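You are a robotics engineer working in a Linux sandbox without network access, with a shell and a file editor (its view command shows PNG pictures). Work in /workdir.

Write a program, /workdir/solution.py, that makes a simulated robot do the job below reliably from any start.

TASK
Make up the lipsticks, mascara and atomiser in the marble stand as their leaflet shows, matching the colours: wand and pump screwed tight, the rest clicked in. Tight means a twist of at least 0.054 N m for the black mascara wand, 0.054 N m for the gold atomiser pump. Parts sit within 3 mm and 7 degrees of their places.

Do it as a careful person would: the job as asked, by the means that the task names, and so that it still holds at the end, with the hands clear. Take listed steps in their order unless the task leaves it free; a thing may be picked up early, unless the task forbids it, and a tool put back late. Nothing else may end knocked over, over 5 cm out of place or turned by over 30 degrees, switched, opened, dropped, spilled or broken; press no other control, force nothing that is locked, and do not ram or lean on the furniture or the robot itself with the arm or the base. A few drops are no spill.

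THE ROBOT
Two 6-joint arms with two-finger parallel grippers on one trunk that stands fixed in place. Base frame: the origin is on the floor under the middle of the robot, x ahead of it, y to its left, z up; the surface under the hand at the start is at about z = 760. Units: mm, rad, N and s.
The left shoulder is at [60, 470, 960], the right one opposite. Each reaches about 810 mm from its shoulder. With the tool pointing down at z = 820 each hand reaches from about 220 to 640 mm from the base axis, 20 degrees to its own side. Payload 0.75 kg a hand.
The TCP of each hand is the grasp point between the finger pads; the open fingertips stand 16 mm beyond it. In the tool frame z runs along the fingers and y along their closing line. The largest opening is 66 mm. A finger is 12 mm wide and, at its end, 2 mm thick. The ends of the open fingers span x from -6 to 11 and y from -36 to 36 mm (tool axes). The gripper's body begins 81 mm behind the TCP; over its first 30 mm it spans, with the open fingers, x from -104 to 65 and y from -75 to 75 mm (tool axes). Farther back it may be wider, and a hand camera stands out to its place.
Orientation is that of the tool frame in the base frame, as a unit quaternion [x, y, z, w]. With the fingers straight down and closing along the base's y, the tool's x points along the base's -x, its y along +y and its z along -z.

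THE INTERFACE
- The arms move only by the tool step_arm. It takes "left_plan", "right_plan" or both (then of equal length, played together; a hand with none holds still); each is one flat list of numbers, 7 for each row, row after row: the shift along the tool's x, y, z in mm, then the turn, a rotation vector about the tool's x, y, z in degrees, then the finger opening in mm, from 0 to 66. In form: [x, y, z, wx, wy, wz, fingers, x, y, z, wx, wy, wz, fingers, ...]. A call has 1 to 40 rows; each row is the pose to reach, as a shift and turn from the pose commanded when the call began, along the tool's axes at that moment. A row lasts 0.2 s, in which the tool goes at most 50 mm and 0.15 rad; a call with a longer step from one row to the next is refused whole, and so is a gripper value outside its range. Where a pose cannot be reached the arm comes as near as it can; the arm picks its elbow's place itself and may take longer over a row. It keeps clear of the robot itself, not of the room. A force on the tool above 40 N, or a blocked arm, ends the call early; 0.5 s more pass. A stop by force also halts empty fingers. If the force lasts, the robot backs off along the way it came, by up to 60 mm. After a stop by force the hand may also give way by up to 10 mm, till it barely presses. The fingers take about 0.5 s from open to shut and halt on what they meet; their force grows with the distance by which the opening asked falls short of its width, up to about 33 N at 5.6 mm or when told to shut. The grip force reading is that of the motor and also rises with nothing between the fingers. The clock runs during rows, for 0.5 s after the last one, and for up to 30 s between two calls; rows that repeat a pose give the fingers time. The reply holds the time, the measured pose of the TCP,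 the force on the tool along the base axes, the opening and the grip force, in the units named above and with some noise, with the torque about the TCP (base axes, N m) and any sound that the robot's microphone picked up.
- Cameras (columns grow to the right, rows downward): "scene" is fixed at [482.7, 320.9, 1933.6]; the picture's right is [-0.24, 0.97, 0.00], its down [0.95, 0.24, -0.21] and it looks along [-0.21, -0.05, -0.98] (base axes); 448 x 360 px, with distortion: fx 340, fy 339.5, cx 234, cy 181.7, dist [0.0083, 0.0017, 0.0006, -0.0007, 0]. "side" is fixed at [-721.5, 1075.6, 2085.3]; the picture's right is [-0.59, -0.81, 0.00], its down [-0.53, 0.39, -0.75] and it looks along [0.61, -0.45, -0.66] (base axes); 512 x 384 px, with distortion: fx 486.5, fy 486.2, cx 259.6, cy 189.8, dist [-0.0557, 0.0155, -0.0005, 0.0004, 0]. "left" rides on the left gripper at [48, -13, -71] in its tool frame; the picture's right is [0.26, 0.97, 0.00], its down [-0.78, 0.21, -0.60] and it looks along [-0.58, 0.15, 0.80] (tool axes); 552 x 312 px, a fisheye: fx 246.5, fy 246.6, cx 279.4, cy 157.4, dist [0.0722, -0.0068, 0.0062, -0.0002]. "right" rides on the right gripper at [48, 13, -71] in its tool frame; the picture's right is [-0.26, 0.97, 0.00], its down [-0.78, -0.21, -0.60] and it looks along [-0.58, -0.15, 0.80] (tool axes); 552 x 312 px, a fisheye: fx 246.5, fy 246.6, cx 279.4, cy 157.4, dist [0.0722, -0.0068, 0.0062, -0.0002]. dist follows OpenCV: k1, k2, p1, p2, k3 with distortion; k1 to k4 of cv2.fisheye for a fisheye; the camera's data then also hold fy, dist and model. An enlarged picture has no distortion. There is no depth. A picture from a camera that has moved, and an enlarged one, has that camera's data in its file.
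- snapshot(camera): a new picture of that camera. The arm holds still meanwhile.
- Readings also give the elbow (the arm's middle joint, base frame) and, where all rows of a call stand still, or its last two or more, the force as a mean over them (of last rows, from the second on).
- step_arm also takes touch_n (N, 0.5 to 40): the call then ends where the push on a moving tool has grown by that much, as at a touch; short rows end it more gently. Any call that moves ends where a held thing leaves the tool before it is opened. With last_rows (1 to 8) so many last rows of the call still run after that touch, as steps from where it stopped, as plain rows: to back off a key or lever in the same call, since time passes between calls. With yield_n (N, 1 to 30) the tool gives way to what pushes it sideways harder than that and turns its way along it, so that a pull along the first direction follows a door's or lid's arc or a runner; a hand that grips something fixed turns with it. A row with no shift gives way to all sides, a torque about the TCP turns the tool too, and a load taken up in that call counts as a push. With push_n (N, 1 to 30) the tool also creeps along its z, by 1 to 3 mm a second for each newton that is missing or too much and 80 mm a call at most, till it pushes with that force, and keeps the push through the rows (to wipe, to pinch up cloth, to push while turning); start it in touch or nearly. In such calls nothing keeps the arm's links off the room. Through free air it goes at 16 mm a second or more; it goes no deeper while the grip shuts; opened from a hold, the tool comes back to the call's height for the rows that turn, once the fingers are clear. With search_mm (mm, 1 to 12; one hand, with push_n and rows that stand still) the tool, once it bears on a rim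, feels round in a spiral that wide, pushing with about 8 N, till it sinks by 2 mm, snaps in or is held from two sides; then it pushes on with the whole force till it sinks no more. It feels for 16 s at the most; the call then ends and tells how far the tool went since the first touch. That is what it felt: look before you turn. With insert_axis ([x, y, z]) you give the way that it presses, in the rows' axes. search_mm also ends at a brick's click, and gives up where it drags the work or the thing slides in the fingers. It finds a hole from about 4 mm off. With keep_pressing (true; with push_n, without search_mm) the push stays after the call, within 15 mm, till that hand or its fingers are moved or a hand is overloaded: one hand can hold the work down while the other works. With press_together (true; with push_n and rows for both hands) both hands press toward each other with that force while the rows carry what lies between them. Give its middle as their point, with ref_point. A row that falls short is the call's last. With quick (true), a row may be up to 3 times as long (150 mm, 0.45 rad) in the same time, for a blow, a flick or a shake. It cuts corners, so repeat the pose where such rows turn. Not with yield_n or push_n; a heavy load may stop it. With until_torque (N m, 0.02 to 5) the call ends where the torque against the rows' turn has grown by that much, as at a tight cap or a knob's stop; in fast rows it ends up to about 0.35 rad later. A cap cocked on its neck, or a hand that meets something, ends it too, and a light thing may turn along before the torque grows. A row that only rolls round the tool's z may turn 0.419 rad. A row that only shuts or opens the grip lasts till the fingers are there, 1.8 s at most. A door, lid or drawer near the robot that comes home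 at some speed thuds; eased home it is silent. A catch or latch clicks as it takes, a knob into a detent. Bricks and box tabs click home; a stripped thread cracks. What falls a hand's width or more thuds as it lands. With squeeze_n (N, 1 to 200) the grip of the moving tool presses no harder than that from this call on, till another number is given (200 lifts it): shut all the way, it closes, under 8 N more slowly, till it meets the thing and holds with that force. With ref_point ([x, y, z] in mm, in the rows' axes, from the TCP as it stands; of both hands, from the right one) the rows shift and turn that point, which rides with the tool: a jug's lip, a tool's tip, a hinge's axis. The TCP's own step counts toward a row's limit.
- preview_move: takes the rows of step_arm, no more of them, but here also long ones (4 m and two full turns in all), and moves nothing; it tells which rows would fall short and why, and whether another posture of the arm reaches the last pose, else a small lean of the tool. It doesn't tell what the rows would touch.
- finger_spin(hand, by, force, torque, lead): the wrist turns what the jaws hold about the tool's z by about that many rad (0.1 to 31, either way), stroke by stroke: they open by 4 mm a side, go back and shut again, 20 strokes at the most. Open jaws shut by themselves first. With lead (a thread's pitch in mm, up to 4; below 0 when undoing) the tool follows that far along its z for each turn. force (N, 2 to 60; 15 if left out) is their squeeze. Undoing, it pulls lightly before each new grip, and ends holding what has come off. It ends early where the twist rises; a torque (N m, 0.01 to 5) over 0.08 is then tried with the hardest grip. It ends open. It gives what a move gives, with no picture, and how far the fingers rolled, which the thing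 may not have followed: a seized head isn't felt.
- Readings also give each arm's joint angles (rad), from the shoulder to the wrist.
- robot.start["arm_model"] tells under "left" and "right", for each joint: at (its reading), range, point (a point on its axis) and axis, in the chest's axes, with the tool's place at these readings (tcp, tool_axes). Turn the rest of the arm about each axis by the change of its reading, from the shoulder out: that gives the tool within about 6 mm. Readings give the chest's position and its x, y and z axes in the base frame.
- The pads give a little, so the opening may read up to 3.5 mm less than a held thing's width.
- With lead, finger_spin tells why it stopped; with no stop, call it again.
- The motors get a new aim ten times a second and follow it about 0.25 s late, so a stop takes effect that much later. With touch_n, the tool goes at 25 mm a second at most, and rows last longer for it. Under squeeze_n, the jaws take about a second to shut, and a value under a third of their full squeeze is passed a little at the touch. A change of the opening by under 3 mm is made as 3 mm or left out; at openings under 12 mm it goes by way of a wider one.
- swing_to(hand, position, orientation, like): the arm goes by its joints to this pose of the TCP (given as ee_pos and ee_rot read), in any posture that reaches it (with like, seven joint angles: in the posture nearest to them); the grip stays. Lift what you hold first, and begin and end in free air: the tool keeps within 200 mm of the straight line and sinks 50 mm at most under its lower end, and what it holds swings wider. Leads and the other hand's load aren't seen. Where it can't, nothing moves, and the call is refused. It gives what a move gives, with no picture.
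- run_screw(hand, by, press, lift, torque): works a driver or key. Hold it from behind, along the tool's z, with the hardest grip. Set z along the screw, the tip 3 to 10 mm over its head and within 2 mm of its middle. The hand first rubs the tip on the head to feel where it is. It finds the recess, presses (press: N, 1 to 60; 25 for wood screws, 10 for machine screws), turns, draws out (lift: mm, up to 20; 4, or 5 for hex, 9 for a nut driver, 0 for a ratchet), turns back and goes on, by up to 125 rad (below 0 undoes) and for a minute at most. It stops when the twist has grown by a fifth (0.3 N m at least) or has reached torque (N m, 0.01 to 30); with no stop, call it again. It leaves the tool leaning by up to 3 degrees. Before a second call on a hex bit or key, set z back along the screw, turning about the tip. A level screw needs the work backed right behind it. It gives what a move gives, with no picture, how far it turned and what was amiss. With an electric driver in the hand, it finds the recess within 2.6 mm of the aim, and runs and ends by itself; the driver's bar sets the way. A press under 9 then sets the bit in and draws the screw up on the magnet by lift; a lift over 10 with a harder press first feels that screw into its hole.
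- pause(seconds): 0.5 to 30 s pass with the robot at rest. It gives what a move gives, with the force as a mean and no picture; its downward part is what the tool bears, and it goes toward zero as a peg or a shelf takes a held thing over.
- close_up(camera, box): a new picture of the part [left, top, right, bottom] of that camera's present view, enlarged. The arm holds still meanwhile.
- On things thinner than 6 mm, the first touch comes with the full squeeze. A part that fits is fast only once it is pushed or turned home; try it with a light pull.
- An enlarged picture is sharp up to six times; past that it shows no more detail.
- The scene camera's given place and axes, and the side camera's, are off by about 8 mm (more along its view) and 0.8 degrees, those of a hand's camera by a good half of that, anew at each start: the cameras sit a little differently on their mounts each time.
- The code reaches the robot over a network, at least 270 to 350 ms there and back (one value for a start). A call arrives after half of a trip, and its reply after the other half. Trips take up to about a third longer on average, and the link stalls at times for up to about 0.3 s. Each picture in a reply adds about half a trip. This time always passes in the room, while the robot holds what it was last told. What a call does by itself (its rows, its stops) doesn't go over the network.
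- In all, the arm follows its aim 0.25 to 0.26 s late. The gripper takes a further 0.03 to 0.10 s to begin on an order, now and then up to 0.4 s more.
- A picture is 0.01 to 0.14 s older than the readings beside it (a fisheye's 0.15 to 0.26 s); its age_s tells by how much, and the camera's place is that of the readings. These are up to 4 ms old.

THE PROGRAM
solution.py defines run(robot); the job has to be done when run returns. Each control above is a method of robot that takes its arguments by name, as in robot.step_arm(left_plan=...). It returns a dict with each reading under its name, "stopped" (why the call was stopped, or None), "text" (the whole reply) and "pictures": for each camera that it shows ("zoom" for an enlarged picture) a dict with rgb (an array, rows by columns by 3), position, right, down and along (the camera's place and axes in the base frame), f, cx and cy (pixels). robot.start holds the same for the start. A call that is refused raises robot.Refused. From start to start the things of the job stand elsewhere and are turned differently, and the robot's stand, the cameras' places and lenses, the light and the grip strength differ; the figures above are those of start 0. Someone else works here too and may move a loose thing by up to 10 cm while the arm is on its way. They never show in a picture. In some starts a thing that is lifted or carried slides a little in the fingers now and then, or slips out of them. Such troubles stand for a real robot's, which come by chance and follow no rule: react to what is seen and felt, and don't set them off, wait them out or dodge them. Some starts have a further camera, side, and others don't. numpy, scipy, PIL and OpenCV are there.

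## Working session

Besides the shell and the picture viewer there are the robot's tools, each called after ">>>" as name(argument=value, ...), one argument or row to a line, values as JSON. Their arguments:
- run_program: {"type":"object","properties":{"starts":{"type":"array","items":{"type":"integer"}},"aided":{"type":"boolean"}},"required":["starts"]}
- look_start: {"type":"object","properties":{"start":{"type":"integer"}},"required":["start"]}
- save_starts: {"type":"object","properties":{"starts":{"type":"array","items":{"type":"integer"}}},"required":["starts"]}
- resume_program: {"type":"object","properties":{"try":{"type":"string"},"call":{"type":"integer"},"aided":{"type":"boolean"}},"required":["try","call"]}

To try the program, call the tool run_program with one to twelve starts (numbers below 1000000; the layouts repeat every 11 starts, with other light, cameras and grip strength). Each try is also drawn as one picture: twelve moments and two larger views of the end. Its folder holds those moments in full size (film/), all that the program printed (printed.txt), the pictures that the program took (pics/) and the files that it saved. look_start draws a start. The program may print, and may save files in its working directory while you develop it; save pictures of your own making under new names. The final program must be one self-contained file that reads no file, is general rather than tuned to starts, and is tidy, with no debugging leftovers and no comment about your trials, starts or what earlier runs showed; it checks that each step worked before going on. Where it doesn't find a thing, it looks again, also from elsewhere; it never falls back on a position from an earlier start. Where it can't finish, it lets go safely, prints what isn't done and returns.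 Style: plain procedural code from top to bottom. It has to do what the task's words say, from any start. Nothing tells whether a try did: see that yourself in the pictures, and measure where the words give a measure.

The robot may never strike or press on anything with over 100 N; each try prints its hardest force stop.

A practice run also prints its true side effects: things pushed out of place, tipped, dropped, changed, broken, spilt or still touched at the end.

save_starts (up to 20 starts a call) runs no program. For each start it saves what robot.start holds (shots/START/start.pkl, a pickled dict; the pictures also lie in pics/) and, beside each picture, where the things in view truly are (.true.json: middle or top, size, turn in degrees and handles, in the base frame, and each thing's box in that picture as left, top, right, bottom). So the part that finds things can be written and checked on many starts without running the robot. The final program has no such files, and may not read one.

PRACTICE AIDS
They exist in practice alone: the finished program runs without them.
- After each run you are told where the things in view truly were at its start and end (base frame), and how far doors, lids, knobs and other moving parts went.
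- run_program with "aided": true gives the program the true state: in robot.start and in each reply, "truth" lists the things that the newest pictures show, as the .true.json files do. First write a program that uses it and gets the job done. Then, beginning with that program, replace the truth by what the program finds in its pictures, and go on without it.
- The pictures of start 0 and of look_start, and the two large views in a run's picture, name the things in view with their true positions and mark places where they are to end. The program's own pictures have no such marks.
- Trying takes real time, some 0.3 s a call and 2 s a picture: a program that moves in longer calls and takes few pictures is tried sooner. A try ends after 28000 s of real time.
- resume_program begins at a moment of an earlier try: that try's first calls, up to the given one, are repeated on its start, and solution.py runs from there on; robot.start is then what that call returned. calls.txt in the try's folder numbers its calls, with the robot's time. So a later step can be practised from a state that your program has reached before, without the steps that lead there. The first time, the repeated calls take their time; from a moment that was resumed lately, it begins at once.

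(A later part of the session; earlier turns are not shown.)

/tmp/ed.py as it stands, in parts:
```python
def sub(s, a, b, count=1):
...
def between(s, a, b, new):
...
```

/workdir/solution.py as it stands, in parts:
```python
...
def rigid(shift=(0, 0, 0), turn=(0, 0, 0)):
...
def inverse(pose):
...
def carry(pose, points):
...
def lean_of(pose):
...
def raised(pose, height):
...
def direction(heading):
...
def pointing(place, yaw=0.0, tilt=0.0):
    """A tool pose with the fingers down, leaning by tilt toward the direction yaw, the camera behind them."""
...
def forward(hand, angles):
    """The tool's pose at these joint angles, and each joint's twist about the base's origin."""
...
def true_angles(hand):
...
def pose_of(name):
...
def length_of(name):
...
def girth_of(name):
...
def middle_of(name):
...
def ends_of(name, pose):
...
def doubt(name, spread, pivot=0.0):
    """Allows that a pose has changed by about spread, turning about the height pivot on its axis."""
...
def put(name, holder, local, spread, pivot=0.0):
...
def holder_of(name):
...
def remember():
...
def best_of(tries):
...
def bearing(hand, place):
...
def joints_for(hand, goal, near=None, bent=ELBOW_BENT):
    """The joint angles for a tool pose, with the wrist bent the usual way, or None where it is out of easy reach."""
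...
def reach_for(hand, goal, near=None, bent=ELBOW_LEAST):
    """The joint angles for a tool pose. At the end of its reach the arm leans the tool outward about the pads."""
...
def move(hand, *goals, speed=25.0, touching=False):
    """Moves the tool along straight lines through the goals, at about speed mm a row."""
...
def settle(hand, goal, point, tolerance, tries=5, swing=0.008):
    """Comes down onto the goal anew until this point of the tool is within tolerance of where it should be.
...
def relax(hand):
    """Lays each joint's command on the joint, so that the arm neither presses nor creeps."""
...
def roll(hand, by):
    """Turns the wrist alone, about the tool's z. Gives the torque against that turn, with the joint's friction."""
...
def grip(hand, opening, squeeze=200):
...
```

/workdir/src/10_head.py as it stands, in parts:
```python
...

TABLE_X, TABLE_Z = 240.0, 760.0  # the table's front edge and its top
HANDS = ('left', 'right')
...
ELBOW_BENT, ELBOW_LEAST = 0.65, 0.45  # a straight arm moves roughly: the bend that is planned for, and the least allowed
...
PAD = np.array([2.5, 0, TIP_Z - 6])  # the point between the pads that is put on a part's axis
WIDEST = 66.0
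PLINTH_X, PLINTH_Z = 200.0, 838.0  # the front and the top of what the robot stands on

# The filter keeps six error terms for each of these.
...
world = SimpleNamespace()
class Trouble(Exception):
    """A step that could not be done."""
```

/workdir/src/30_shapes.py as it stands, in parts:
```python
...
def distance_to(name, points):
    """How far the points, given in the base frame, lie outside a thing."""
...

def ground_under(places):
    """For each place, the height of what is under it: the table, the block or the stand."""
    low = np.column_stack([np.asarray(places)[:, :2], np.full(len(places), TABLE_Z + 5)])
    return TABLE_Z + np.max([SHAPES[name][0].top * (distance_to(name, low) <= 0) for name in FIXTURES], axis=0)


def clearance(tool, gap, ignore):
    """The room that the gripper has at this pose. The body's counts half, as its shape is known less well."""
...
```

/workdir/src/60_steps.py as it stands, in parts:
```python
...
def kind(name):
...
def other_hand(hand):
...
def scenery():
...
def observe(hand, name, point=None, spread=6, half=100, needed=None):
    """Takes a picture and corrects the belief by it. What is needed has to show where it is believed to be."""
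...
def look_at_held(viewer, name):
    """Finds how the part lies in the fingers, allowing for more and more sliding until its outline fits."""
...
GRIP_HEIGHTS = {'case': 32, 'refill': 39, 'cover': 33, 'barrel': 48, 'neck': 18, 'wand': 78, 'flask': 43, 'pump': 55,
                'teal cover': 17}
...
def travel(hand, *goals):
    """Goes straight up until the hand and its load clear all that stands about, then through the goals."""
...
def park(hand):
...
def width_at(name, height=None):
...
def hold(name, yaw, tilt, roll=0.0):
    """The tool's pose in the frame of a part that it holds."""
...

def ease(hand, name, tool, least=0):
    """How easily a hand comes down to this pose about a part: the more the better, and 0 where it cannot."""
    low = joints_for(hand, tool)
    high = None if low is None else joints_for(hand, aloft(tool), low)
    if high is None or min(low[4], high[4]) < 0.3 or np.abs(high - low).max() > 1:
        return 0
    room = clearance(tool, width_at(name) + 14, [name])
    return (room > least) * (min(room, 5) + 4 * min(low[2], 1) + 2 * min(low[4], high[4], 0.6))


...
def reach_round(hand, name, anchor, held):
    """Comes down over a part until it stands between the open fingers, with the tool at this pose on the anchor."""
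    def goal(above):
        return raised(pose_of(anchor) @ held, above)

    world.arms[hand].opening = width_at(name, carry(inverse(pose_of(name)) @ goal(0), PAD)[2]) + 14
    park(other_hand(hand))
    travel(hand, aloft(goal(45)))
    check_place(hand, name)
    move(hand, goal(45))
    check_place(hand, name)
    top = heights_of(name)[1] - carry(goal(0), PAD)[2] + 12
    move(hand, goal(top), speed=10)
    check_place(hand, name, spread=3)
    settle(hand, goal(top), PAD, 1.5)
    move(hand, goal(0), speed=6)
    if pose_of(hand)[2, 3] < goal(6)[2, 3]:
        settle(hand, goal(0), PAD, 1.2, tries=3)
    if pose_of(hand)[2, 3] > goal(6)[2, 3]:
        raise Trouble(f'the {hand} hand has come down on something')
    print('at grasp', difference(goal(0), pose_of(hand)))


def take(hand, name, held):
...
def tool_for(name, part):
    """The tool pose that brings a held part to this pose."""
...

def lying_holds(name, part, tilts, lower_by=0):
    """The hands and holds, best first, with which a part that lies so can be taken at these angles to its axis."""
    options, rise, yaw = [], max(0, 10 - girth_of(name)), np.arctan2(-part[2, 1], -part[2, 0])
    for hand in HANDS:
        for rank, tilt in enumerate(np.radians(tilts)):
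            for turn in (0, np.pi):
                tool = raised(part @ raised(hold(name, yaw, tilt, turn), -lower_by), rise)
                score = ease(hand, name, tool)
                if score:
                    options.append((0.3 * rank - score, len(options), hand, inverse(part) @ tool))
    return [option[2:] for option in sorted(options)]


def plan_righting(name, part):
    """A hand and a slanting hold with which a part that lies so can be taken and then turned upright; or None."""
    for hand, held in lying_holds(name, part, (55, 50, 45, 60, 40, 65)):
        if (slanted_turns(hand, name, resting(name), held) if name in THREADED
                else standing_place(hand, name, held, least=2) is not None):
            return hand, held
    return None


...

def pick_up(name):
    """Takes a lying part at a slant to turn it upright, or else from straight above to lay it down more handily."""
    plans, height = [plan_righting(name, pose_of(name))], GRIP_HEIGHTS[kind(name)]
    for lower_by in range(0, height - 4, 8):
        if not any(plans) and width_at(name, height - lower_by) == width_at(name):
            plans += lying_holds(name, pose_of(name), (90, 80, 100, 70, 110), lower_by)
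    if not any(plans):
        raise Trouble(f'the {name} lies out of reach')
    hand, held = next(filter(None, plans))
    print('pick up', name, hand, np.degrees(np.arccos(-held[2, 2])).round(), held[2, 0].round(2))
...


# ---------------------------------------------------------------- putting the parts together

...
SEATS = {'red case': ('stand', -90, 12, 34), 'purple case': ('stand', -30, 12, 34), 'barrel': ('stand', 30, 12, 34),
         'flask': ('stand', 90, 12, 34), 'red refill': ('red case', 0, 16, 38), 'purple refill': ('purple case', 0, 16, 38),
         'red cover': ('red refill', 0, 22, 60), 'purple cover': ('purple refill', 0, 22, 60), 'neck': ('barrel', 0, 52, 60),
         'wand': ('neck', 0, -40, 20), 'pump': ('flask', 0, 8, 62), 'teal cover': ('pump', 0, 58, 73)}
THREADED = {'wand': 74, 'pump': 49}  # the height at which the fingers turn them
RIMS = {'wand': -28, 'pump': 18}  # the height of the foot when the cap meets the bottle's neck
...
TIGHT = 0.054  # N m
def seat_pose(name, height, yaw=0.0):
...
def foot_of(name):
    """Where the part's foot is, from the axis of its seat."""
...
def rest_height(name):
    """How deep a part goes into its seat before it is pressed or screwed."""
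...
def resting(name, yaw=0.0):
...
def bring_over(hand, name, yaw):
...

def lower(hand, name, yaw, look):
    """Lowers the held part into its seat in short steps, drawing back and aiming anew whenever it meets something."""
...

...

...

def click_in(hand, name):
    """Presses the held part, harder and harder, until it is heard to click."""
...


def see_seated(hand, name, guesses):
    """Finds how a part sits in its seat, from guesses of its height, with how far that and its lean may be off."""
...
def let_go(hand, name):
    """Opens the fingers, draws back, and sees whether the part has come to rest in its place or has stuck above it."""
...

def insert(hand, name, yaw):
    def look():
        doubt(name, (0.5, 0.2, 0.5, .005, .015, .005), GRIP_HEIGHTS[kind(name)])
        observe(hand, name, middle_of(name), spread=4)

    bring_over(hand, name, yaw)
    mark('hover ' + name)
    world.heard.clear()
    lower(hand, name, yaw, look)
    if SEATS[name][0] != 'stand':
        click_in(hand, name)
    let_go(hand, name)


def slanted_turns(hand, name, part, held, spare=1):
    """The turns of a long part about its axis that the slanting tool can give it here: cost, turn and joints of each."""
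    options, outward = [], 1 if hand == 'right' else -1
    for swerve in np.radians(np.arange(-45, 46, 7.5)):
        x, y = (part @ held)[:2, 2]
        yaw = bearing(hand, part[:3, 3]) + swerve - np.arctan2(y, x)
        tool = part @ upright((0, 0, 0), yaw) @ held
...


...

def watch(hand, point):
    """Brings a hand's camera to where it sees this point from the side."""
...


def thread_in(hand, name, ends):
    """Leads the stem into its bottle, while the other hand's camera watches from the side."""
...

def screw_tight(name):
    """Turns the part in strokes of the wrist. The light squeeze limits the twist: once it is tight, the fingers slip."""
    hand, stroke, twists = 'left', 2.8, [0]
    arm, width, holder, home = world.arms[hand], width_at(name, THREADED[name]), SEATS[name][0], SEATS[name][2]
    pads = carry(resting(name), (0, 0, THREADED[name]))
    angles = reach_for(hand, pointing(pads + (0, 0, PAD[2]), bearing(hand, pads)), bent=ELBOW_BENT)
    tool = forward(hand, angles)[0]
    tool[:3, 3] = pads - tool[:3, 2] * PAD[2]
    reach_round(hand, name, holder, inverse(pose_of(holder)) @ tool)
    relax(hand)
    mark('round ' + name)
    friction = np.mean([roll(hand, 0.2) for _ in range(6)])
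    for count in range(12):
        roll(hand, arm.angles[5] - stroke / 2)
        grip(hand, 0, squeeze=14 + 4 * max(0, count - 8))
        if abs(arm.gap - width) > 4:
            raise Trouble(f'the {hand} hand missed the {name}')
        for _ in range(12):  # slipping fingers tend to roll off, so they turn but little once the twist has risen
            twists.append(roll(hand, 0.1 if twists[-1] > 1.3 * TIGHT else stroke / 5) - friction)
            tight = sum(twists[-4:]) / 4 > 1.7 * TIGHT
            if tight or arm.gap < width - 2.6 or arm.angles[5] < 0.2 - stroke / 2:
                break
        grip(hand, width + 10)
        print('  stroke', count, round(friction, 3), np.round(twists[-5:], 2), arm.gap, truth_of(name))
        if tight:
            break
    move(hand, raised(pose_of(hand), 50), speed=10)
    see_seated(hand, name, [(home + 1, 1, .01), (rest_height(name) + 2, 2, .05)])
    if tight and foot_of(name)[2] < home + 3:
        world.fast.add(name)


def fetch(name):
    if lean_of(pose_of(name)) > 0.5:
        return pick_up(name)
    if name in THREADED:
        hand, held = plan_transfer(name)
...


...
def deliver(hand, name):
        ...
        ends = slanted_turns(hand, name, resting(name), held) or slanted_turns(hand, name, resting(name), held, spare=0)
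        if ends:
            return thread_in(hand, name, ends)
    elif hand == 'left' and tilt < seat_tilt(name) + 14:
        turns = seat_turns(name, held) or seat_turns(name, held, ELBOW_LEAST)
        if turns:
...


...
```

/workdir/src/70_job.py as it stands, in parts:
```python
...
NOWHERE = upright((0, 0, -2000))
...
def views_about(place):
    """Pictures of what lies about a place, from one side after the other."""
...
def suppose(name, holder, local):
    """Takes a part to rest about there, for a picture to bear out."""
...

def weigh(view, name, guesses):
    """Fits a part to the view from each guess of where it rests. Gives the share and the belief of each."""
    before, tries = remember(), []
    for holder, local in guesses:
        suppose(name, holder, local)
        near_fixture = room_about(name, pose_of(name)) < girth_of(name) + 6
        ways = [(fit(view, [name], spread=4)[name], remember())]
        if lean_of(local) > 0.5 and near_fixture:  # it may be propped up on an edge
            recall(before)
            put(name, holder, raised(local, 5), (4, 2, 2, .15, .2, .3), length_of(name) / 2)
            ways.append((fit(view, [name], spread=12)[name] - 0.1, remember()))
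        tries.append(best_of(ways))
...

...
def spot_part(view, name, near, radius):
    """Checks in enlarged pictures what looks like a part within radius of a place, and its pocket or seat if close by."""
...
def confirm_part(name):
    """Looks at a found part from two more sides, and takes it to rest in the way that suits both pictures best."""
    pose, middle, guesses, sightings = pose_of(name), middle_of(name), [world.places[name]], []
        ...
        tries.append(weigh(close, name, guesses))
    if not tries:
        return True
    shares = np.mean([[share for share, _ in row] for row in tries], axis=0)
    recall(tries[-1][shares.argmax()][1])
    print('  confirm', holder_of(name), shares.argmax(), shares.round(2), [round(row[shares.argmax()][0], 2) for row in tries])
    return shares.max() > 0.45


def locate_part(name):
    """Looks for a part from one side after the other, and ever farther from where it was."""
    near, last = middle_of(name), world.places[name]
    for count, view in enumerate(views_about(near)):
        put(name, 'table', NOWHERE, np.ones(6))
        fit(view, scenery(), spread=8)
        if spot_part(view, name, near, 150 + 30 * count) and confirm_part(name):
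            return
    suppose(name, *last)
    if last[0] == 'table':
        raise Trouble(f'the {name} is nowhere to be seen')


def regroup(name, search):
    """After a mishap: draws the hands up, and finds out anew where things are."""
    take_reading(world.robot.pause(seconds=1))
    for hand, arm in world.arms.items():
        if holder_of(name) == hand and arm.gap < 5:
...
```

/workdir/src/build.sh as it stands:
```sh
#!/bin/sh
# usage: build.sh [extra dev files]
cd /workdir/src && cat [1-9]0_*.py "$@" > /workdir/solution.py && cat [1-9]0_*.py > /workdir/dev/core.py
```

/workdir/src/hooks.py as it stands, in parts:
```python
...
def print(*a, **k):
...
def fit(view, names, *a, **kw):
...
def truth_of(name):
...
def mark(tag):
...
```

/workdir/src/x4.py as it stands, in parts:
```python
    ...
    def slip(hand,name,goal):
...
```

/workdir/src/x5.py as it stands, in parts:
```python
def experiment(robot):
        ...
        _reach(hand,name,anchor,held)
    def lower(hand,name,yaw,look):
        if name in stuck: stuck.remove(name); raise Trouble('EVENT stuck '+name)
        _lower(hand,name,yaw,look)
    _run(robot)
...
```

```bash
cd /workdir/src; cat /tmp/ed.py; cat > /tmp/e1.py <<'EOF'
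exec(open('/tmp/ed.py').read())
p='/workdir/src/10_head.py'; s=open(p).read()
s=sub(s,"TABLE_X, TABLE_Z = 240.0, 760.0  # the table's front edge and its top","TABLE_X, TABLE_Z = 210.0, 760.0  # about where the table begins, and its top")
s=sub(s,"WIDEST = 66.0\n","WIDEST = 66.0\nAMPLE, NARROW = 14, 6  # by how much the fingers open wider than a part, as a rule and in a tight place\n")
open(p,'w').write(s)

p='/workdir/src/30_shapes.py'; s=open(p).read()
s=sub(s,'''def ground_under(places):''','''def runs_through(name):
    """Tells whether a part, where it is believed to be, would pass through something else."""
    axis = np.linspace(*ends_of(name, pose_of(name)), 9)[2:-2]
    return any(distance_to(other, axis).min() < 2 for other in world.places if other != name)


def ground_under(places):''')
open(p,'w').write(s)

p='/workdir/src/60_steps.py'; s=open(p).read()
s=sub(s,"def ease(hand, name, tool, least=0):","def ease(hand, name, tool, least=0, margin=AMPLE):")
s=sub(s,"    room = clearance(tool, width_at(name) + 14, [name])\n    return (room","    room = clearance(tool, width_at(name) + margin, [name])\n    return (room")
s=sub(s,"    world.arms[hand].opening = width_at(name, carry(inverse(pose_of(name)) @ goal(0), PAD)[2]) + 14\n",
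"""    width = width_at(name, carry(inverse(pose_of(name)) @ goal(0), PAD)[2])
    world.arms[hand].opening = max(width + AMPLE, width + NARROW, key=lambda gap: min(clearance(goal(0), gap, [name]), 0))
""")
s=s.replace("width_at(name) + 14","width_at(name) + AMPLE")
s=between(s,"def lying_holds(","def plan_righting(",'''def lying_holds(name, part, tilts, lower_by=0, margin=AMPLE, lean=0):
    """The hands and holds, best first, with which a part that lies so can be taken at these angles to its axis."""
    options, rise, yaw = [], max(0, 10 - girth_of(name)), np.arctan2(-part[2, 1], -part[2, 0]) + lean
    for hand in HANDS:
        for rank, tilt in enumerate(np.radians(tilts)):
            for turn in (0, np.pi):
                tool = raised(part @ raised(hold(name, yaw, tilt, turn), -lower_by), rise)
                score = ease(hand, name, tool, margin=margin)
                if score:
                    options.append((0.3 * rank - score, len(options), hand, inverse(part) @ tool))
    return [option[2:] for option in sorted(options)]


''')
s=between(s,"def pick_up(name):","# ---------------------------------------------------------------- putting the parts",'''def plan_lifting(name):
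    """A hand and a hold from above for a lying part; in a tight place the fingers open less and lean aside."""
    height = GRIP_HEIGHTS[kind(name)]
    for margin, lean in ((AMPLE, 0), (NARROW, 0), (NARROW, 0.25), (NARROW, -0.25)):
        for lower_by in range(0, height - 4, 8):
            if width_at(name, height - lower_by) == width_at(name):
                plans = lying_holds(name, pose_of(name), (90, 80, 100, 70, 110), lower_by, margin, lean)
                if plans:
                    return plans[0]
    raise Trouble(f'the {name} lies out of reach')


def pick_up(name):
    """Takes a lying part at a slant to turn it upright, or else from above to lay it down more handily."""
    hand, held = plan_righting(name, pose_of(name)) or plan_lifting(name)
    print('pick up', name, hand, np.degrees(np.arccos(-held[2, 2])).round(), held[2, 0].round(2))
    take(hand, name, held)
    park(hand)


''')
s=between(s,"def lower(hand, name, yaw, look):","def click_in(",'''def watch(hand, name):
    """Brings a hand's camera to where it sees a held part over its seat from the side. Tells whether it could."""
    point = seat_pose(name, 0)[:3, 3]
    heading = bearing(hand, point)
    for distance in range(190, 400, 20):
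        tool = pointing((*(point - distance * direction(heading))[:2], 915), heading, 0.4)
        angles = joints_for(hand, tool)
        if angles is not None and angles[2] > 0.8:
            world.arms[hand].opening = WIDEST
            travel(hand, tool)
            observe(hand, 'stand', needed='stand')
            look_at_held(hand, name)
            return True
    return False


def lower(hand, name, yaw, watched, aims):
    """Lowers the held part into its seat in short steps, drawing back and aiming anew whenever it meets something.

    Tells whether it went in.
    """
    entry, end, random = SEATS[name][3], rest_height(name), np.random.default_rng(0)
    level, guided = entry, entry - 3 if SEATS[name][0] == 'stand' else RIMS.get(name, -np.inf) - 1

    def over(height, aside=(0, 0)):
        return tool_for(name, seat_pose(name, height, yaw) @ rigid((*aside, 0)))

    for aim in range(aims):
        aside = random.normal(0, 0.7, 2) * (aim > 2)
        move(hand, over(level + 5), speed=6)
        doubt(name, (0.5, 0.2, 0.5, .005, .015, .005), GRIP_HEIGHTS[kind(name)])
        if watched:
            observe(other_hand(hand), name, carry(pose_of(name), (0, 0, 0.3 * length_of(name))), spread=4, half=70)
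        observe(hand, name, middle_of(name), spread=3 if watched else 4)
        above = level > entry - 2
        if above or name in THREADED:
            settle(hand, over(level + 3, aside), world.places[name][1][:3, 3], 0.8, swing=0.008 if above else 0.003)
        print('  aimed', name, foot_of(name), np.degrees(lean_of(pose_of(name))).round(1), watched)
        stride = 5
        while level > end + 2.5:
            move(hand, over(max(level - stride, end - 1), aside), speed=3, touching=True)
            print('  lowered', foot_of(name))
            stuck, level = foot_of(name)[2] > max(level - 2.5, end + 2.5), min(foot_of(name)[2], entry)
            if stuck:
                break
            stride, aside = 9, (0, 0)
        else:
            return True
        if level < guided:  # begun and caught aslant: eased off, it slides in when let go
            move(hand, over(level + 2), speed=3)
            print('  eased', foot_of(name))
            if foot_of(name)[2] < entry - 1:
                return True
            level = entry
    return False


''')
s=between(s,"def insert(hand, name, yaw):","def slanted_turns(",'''def insert(hand, name, yaw):
    """Leads the held part into its seat. For a thin stem, or at a second go, the other hand watches from the side."""
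    world.heard.clear()
    for tricky in (True,) if name in THREADED else (False, True):
        bring_over(hand, name, yaw)
        watched = tricky and watch(other_hand(hand), name)
        mark('hover ' + name)
        if lower(hand, name, yaw, watched, 10 if tricky else 3):
            break
    else:
        raise Trouble(f'the {name} does not go in')
    if name not in THREADED and SEATS[name][0] != 'stand':
        click_in(hand, name)
    let_go(hand, name)
    if watched:
        observe(other_hand(hand), name, middle_of(name), spread=4, half=70)
        print('  from the side', foot_of(name))


''')
s=between(s,"def watch(hand, point):","def screw_tight(","")
s=sub(s,"""        if ends:
            return thread_in(hand, name, ends)
""","""        if ends:
            costs = [(cost + 0.3 * np.abs(angles - true_angles(hand)).max(), yaw) for cost, yaw, angles in ends]
            return insert(hand, name, min(costs)[1])
""")
s=between(s,"def screw_tight(name):","def fetch(name):",'''def screw_tight(name):
    """Turns the part in strokes of the wrist. The light squeeze limits the twist: once it is tight, the fingers slip.

    It counts as tight when the twist stays well over the one asked for, in a fresh grip too.
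    """
    hand, stroke, twists, firm = 'left', 2.8, [0], 0
    arm, width, holder, home = world.arms[hand], width_at(name, THREADED[name]), SEATS[name][0], SEATS[name][2]
    pads = carry(resting(name), (0, 0, THREADED[name]))
    angles = reach_for(hand, pointing(pads + (0, 0, PAD[2]), bearing(hand, pads)), bent=ELBOW_BENT)
    tool = forward(hand, angles)[0]
    tool[:3, 3] = pads - tool[:3, 2] * PAD[2]
    reach_round(hand, name, holder, inverse(pose_of(holder)) @ tool)
    relax(hand)
    mark('round ' + name)
    friction = np.mean([roll(hand, 0.2) for _ in range(6)])
    for count in range(14):
        roll(hand, arm.angles[5] - stroke / 2)
        grip(hand, 0, squeeze=14 + 4 * max(0, count - 9))
        if abs(arm.gap - width) > 4:
            raise Trouble(f'the {hand} hand missed the {name}')
        for _ in range(12):  # slipping fingers tend to roll off, so they turn but little once the twist has risen
            twists.append(roll(hand, 0.1 if twists[-1] > 1.3 * TIGHT else stroke / 5) - friction)
            firm = firm + 1 if sum(twists[-4:]) / 4 > 1.7 * TIGHT else 0
            if firm % 4 == 1 or arm.gap < width - 3 or arm.angles[5] < 0.2 - stroke / 2:
                break
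        grip(hand, width + 10)
        print('  stroke', count, round(friction, 3), np.round(twists[-5:], 2), arm.gap, truth_of(name))
        if firm > 4:
            break
    move(hand, raised(pose_of(hand), 50), speed=10)
    see_seated(hand, name, [(home + 1, 1, .01), (rest_height(name) + 2, 2, .05)])
    if firm > 4 and foot_of(name)[2] < home + 3:
        world.fast.add(name)


''')
open(p,'w').write(s)

p='/workdir/src/70_job.py'; s=open(p).read()
s=sub(s,'''def weigh(view, name, guesses):
    """Fits a part to the view from each guess of where it rests. Gives the share and the belief of each."""
    before, tries = remember(), []
''','''def weigh(view, name, guesses):
    """Fits a part to the view from each guess of where it rests. Gives the share and the belief of each."""
    def fitted(spread):
        share = fit(view, [name], spread)[name]
        return 0 if holder_of(name) == 'table' and runs_through(name) else share

    before, tries = remember(), []
''')
s=sub(s,"ways = [(fit(view, [name], spread=4)[name], remember())]","ways = [(fitted(4), remember())]")
s=sub(s,"ways.append((fit(view, [name], spread=12)[name] - 0.1, remember()))","ways.append((fitted(12) - 0.1, remember()))")
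s=sub(s,'''    """Looks at a found part from two more sides, and takes it to rest in the way that suits both pictures best."""''',
'''    """Looks at a found part from two more sides, and takes it to rest as suits both pictures best. Tells how well."""''')
s=sub(s,"    if not tries:\n        return True\n","    if not tries:\n        return 0.5\n")
s=sub(s,"    return shares.max() > 0.45\n","    return shares.max()\n")
s=between(s,"def locate_part(name):","def regroup(",'''def locate_part(name):
    """Looks for a part from one side after the other, ever farther from where it was, and ever less choosy."""
    near, finds = middle_of(name), [(0.45, world.places[name])]
    for count, view in enumerate(views_about(near)):
        put(name, 'table', NOWHERE, np.ones(6))
        fit(view, scenery(), spread=8)
        if spot_part(view, name, near, 150 + 30 * count):
            finds.append((confirm_part(name), world.places[name]))
        if best_of(finds)[0] > max(0.45, 0.66 - 0.06 * count):
            break
    if best_of(finds)[1] is not world.places[name]:
        suppose(name, *best_of(finds)[1])
    if best_of(finds) is finds[0] and holder_of(name) == 'table':
        raise Trouble(f'the {name} is nowhere to be seen')


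''')
open(p,'w').write(s)
p='/workdir/src/x5.py'; s=open(p).read()
s=sub(s,"""    def lower(hand,name,yaw,look):
        if name in stuck: stuck.remove(name); raise Trouble('EVENT stuck '+name)
        _lower(hand,name,yaw,look)""","""    def lower(hand,name,*a):
        if name in stuck: stuck.remove(name); print('EVENT stuck '+name); return False
        return _lower(hand,name,*a)""")
open(p,'w').write(s)
EOF
python3 /tmp/e1.py; ./build.sh hooks.py x5.py; python3 -m pyflakes ../solution.py 2>&1 | head; python3 -c "import ast;ast.parse(open('/workdir/solution.py').read())"; grep -h "confirm" ../runs/038_*/dbg.txt | cut -c1-150 | head -60
```

```text
def sub(s, a, b, count=1):
    assert a in s, a
    return s.replace(a, b) if count == 0 else s.replace(a, b, count)
def between(s, a, b, new):
    i = s.index(a); j = s.index(b, i); return s[:i] + new + s[j:]
python3.13: No module named pyflakes
  confirm table 5 [0.7  0.68 0.64 0.46 0.44 0.71 0.67 0.46 0.36 0.66 0.64 0.68 0.67 0.71] [np.float64(0.66), np.float64(0.77)]
  confirm table 5 [0.72 0.7  0.65 0.47 0.43 0.73 0.69 0.53 0.38 0.68 0.66 0.7  0.69 0.72] [np.float64(0.68), np.float64(0.78)]
  confirm table 5 [0.72 0.69 0.65 0.47 0.45 0.72 0.68 0.46 0.33 0.68 0.65 0.68 0.68 0.72] [np.float64(0.67), np.float64(0.77)]
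  confirm table 13 [0.71 0.68 0.65 0.5  0.41 0.71 0.68 0.5  0.31 0.68 0.64 0.68 0.67 0.72] [np.float64(0.66), np.float64(0.78)]
  confirm table 1 [0.65 0.72 0.65 0.48 0.45 0.72 0.68 0.43 0.41 0.61 0.65 0.72 0.68 0.72] [np.float64(0.68), np.float64(0.77)]
  confirm table 0 [0.72 0.7  0.67 0.5  0.44 0.72 0.68 0.51 0.48 0.67 0.67 0.7  0.68 0.71] [np.float64(0.66), np.float64(0.77)]
  confirm table 0 [0.69 0.65 0.65 0.49 0.41 0.68 0.68 0.5  0.3  0.68 0.65 0.65 0.68 0.68] [np.float64(0.61), np.float64(0.77)]
  confirm table 0 [0.71 0.7  0.48 0.47 0.46 0.71 0.46 0.48 0.25 0.48 0.48 0.53 0.5  0.46 0.24] [np.float64(0.66), np.float64(0.76)]
  confirm table 5 [0.16 0.29 0.22 0.48 0.19 0.56 0.56 0.52 0.47 0.11 0.25 0.18 0.4  0.34 0.22 0.49 0.56] [np.float64(0.67), np.float64(0.46)]
  confirm table 0 [0.59 0.56 0.26 0.18 0.17 0.31 0.35 0.34 0.4  0.21 0.14 0.17 0.23 0.23 0.39 0.34] [np.float64(0.61), np.float64(0.56)]
  confirm table 1 [0.66 0.67 0.33 0.2  0.31 0.67 0.28 0.21 0.24 0.33 0.38 0.17 0.27 0.27 0.31] [np.float64(0.68), np.float64(0.66)]
  confirm table 16 [0.72 0.75 0.65 0.67 0.75 0.75 0.53 0.67 0.74 0.74 0.67 0.73 0.71 0.69 0.68 0.55 0.78 0.42] [np.float64(0.72), np.float64(0.83)]
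  confirm table 0 [0.93 0.92 0.48 0.5  0.25 0.91 0.47 0.49 0.46 0.5  0.48 0.27 0.49 0.47 0.39] [np.float64(0.9), np.float64(0.96)]
  confirm table 0 [0.67 0.6  0.67 0.43 0.38 0.64 0.37 0.58 0.51 0.61 0.66 0.59 0.37 0.59 0.64 0.38] [np.float64(0.64), np.float64(0.7)]
  confirm table 5 [0.63 0.49 0.62 0.37 0.42 0.63 0.43 0.49 0.43 0.49 0.62 0.48 0.22 0.5  0.62 0.41] [np.float64(0.6), np.float64(0.67)]
  confirm table 4 [0.32 0.17 0.25 0.23 0.66 0.24 0.11 0.19 0.26 0.26 0.15 0.18 0.25 0.55 0.26 0.1  0.17 0.22] [np.float64(0.69), np.float64(0.64)]
  confirm table 14 [0.64 0.53 0.64 0.39 0.37 0.65 0.4  0.52 0.5  0.52 0.64 0.53 0.38 0.53 0.66 0.43] [np.float64(0.65), np.float64(0.67)]
  confirm table 14 [0.64 0.58 0.64 0.4  0.34 0.66 0.4  0.56 0.46 0.51 0.63 0.58 0.33 0.54 0.66 0.47] [np.float64(0.62), np.float64(0.7)]
  confirm table 0 [0.62 0.53 0.61 0.42 0.41 0.61 0.42 0.54 0.47 0.53 0.58 0.53 0.42 0.54 0.6  0.44] [np.float64(0.6), np.float64(0.63)]
  confirm table 5 [0.63 0.55 0.61 0.41 0.49 0.65 0.39 0.54 0.5  0.52 0.61 0.54 0.25 0.54 0.65 0.47] [np.float64(0.59), np.float64(0.71)]
  confirm table 5 [0.58 0.5  0.61 0.55 0.39 0.61 0.41 0.54 0.51 0.56 0.47 0.54 0.61 0.53 0.61 0.26] [np.float64(0.51), np.float64(0.72)]
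  confirm table 5 [0.56 0.58 0.49 0.69 0.54 0.76 0.57 0.68 0.49 0.56 0.47 0.75 0.39 0.69 0.55 0.72] [np.float64(0.78), np.float64(0.75)]
  confirm table 1 [0.7  0.76 0.45 0.44 0.26 0.74 0.29 0.48 0.38 0.45 0.44 0.29 0.24 0.44 0.41] [np.float64(0.76), np.float64(0.76)]
  confirm table 0 [0.6  0.59 0.33 0.51 0.36 0.58 0.58 0.49 0.54 0.49 0.49 0.38 0.45 0.41 0.39 0.44] [np.float64(0.62), np.float64(0.57)]
  confirm table 1 [0.62 0.63 0.25 0.2  0.2  0.32 0.32 0.39 0.14 0.19 0.22 0.21 0.18 0.37 0.3  0.1 ] [np.float64(0.67), np.float64(0.59)]
  confirm table 0 [0.86 0.85 0.75 0.53 0.84 0.75 0.82 0.38 0.82 0.8  0.75 0.85 0.52 0.75 0.82 0.75 0.32 0.75] [np.float64(0.89), np.float64(0.84)]
  confirm table 0 [0.74 0.68 0.33 0.39 0.33 0.7  0.36 0.36 0.38 0.28 0.26 0.22 0.3  0.22 0.37] [np.float64(0.79), np.float64(0.69)]
  confirm table 0 [0.78 0.69 0.78 0.39 0.76 0.77 0.69 0.31 0.43 0.7  0.78 0.69 0.69 0.7  0.76] [np.float64(0.8), np.float64(0.75)]
  confirm table 1 [0.77 0.82 0.39 0.44 0.5  0.79 0.41 0.46 0.46 0.45 0.41 0.41 0.46 0.42 0.37] [np.float64(0.79), np.float64(0.84)]
  confirm table 0 [0.71 0.7  0.3  0.37 0.35 0.7  0.32 0.3  0.29 0.29 0.28 0.32 0.39 0.37 0.39] [np.float64(0.74), np.float64(0.67)]
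  confirm table 9 [0.72 0.74 0.7  0.72 0.61 0.73 0.73 0.38 0.6  0.75 0.7  0.72 0.69 0.73 0.7  0.69 0.73] [np.float64(0.74), np.float64(0.76)]
  confirm table 5 [0.6  0.6  0.39 0.38 0.31 0.63 0.36 0.32 0.4  0.41 0.32 0.41 0.44 0.32 0.37] [np.float64(0.58), np.float64(0.68)]
  confirm table 16 [0.68 0.68 0.53 0.53 0.48 0.68 0.47 0.52 0.53 0.49 0.43 0.68 0.48 0.4  0.43 0.39 0.7  0.49] [np.float64(0.75), np.float64(0.64)]
  confirm table 11 [0.69 0.69 0.59 0.49 0.51 0.67 0.38 0.55 0.47 0.47 0.5  0.7  0.41 0.44 0.56 0.7  0.44] [np.float64(0.68), np.float64(0.72)]
  confirm table 0 [0.76 0.74 0.45 0.43 0.38 0.74 0.24 0.19 0.37 0.43 0.47 0.29 0.2  0.25 0.42] [np.float64(0.76), np.float64(0.76)]
  confirm table 6 [0.62 0.66 0.29 0.31 0.63 0.64 0.68 0.5  0.63 0.44 0.38 0.47 0.39 0.35 0.41 0.3 ] [np.float64(0.66), np.float64(0.69)]
  confirm table 1 [0.92 0.96 0.47 0.5  0.29 0.94 0.44 0.47 0.42 0.49 0.45 0.28 0.47 0.44 0.54] [np.float64(0.95), np.float64(0.96)]
  confirm table 0 [0.71 0.71 0.44 0.5  0.49 0.71 0.39 0.3  0.21 0.5  0.44 0.34 0.46 0.21 0.3 ] [np.float64(0.76), np.float64(0.67)]
  confirm table 11 [0.71 0.74 0.71 0.46 0.41 0.7  0.74 0.45 0.54 0.69 0.71 0.75 0.75 0.71 0.47] [np.float64(0.72), np.float64(0.78)]
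  confirm table 10 [0.74 0.7  0.76 0.49 0.64 0.76 0.7  0.56 0.54 0.65 0.76 0.71 0.47 0.69 0.76 0.61] [np.float64(0.78), np.float64(0.74)]
  confirm table 2 [0.69 0.7  0.76 0.53 0.65 0.76 0.7  0.55 0.55 0.64 0.76 0.7  0.7  0.71 0.76] [np.float64(0.78), np.float64(0.74)]
  confirm table 5 [0.7  0.7  0.76 0.57 0.64 0.76 0.48 0.57 0.69 0.64 0.75 0.69 0.69 0.68 0.42 0.76] [np.float64(0.77), np.float64(0.76)]
  confirm table 10 [0.7  0.69 0.74 0.52 0.63 0.74 0.69 0.54 0.52 0.67 0.75 0.7  0.69 0.69 0.74] [np.float64(0.76), np.float64(0.74)]
  confirm table 11 [0.52 0.58 0.5  0.55 0.28 0.26 0.41 0.31 0.22 0.55 0.49 0.59 0.54 0.19 0.56 0.27] [np.float64(0.5), np.float64(0.68)]
  confirm table 2 [0.7  0.7  0.76 0.52 0.64 0.76 0.7  0.56 0.57 0.67 0.76 0.7  0.66 0.7  0.76 0.58] [np.float64(0.77), np.float64(0.75)]
  confirm table 1 [0.75 0.75 0.4  0.42 0.41 0.75 0.3  0.44 0.47 0.4  0.32 0.33 0.29 0.41 0.33] [np.float64(0.82), np.float64(0.69)]
  confirm table 5 [0.6  0.6  0.34 0.56 0.56 0.61 0.55 0.58 0.58 0.39 0.37 0.46 0.42 0.39 0.46 0.33 0.42] [np.float64(0.59), np.float64(0.63)]
  confirm table 1 [0.3  0.32 0.24 0.27 0.19 0.19 0.24 0.14 0.27 0.24 0.28 0.21 0.31 0.24 0.18 0.23 0.22] [np.float64(0.34), np.float64(0.3)]
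  confirm table 1 [0.32 0.57 0.46 0.44 0.45 0.39 0.32 0.46 0.5  0.38 0.42 0.44 0.4  0.4  0.32 0.41 0.41 0.47] [np.float64(0.51), np.float64(0.62)]
  confirm table 7 [0.45 0.59 0.57 0.6  0.53 0.55 0.38 0.61 0.42 0.47 0.58 0.6  0.53 0.5  0.59 0.47 0.55 0.4 ] [np.float64(0.66), np.float64(0.56)]
  confirm table 7 [0.39 0.55 0.56 0.36 0.45 0.52 0.45 0.63 0.56 0.46 0.56 0.55 0.33 0.44 0.62 0.34 0.51 0.53] [np.float64(0.79), np.float64(0.48)]
  confirm table 14 [0.41 0.57 0.56 0.58 0.52 0.51 0.39 0.62 0.42 0.42 0.53 0.6  0.57 0.46 0.63 0.41 0.52 0.32] [np.float64(0.68), np.float64(0.59)]
  confirm table 7 [0.4  0.6  0.56 0.58 0.51 0.57 0.38 0.61 0.45 0.49 0.6  0.5  0.59 0.59 0.61 0.45 0.55 0.36] [np.float64(0.7), np.float64(0.52)]
  confirm table 7 [0.44 0.56 0.54 0.57 0.51 0.59 0.45 0.62 0.41 0.41 0.53 0.57 0.59 0.47 0.62 0.41 0.58 0.41] [np.float64(0.75), np.float64(0.49)]
  confirm table 14 [0.3  0.58 0.59 0.59 0.56 0.57 0.42 0.59 0.47 0.45 0.62 0.53 0.57 0.54 0.62 0.46 0.51 0.42] [np.float64(0.72), np.float64(0.52)]
  confirm table 13 [0.08 0.17 0.16 0.16 0.22 0.21 0.22 0.2  0.19 0.14 0.14 0.2  0.2  0.25 0.21 0.2  0.2 ] [np.float64(0.25), np.float64(0.26)]
  confirm table 1 [0.67 0.67 0.34 0.22 0.37 0.34 0.4  0.43 0.21 0.27 0.16 0.37 0.19 0.37 0.28 0.19] [np.float64(0.73), np.float64(0.61)]
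  confirm table 3 [0.87 0.89 0.85 0.89 0.85 0.46 0.89 0.87 0.89 0.89 0.86 0.89 0.86 0.89 0.86 0.89 0.87] [np.float64(0.92), np.float64(0.87)]
  confirm table 9 [0.59 0.6  0.58 0.43 0.43 0.59 0.59 0.34 0.44 0.62 0.55 0.53 0.41 0.48 0.54 0.48 0.39] [np.float64(0.64), np.float64(0.61)]
  confirm table 12 [0.69 0.69 0.57 0.52 0.46 0.69 0.48 0.33 0.56 0.56 0.56 0.58 0.72 0.41 0.55 0.44 0.27 0.69] [np.float64(0.68), np.float64(0.77)]
```

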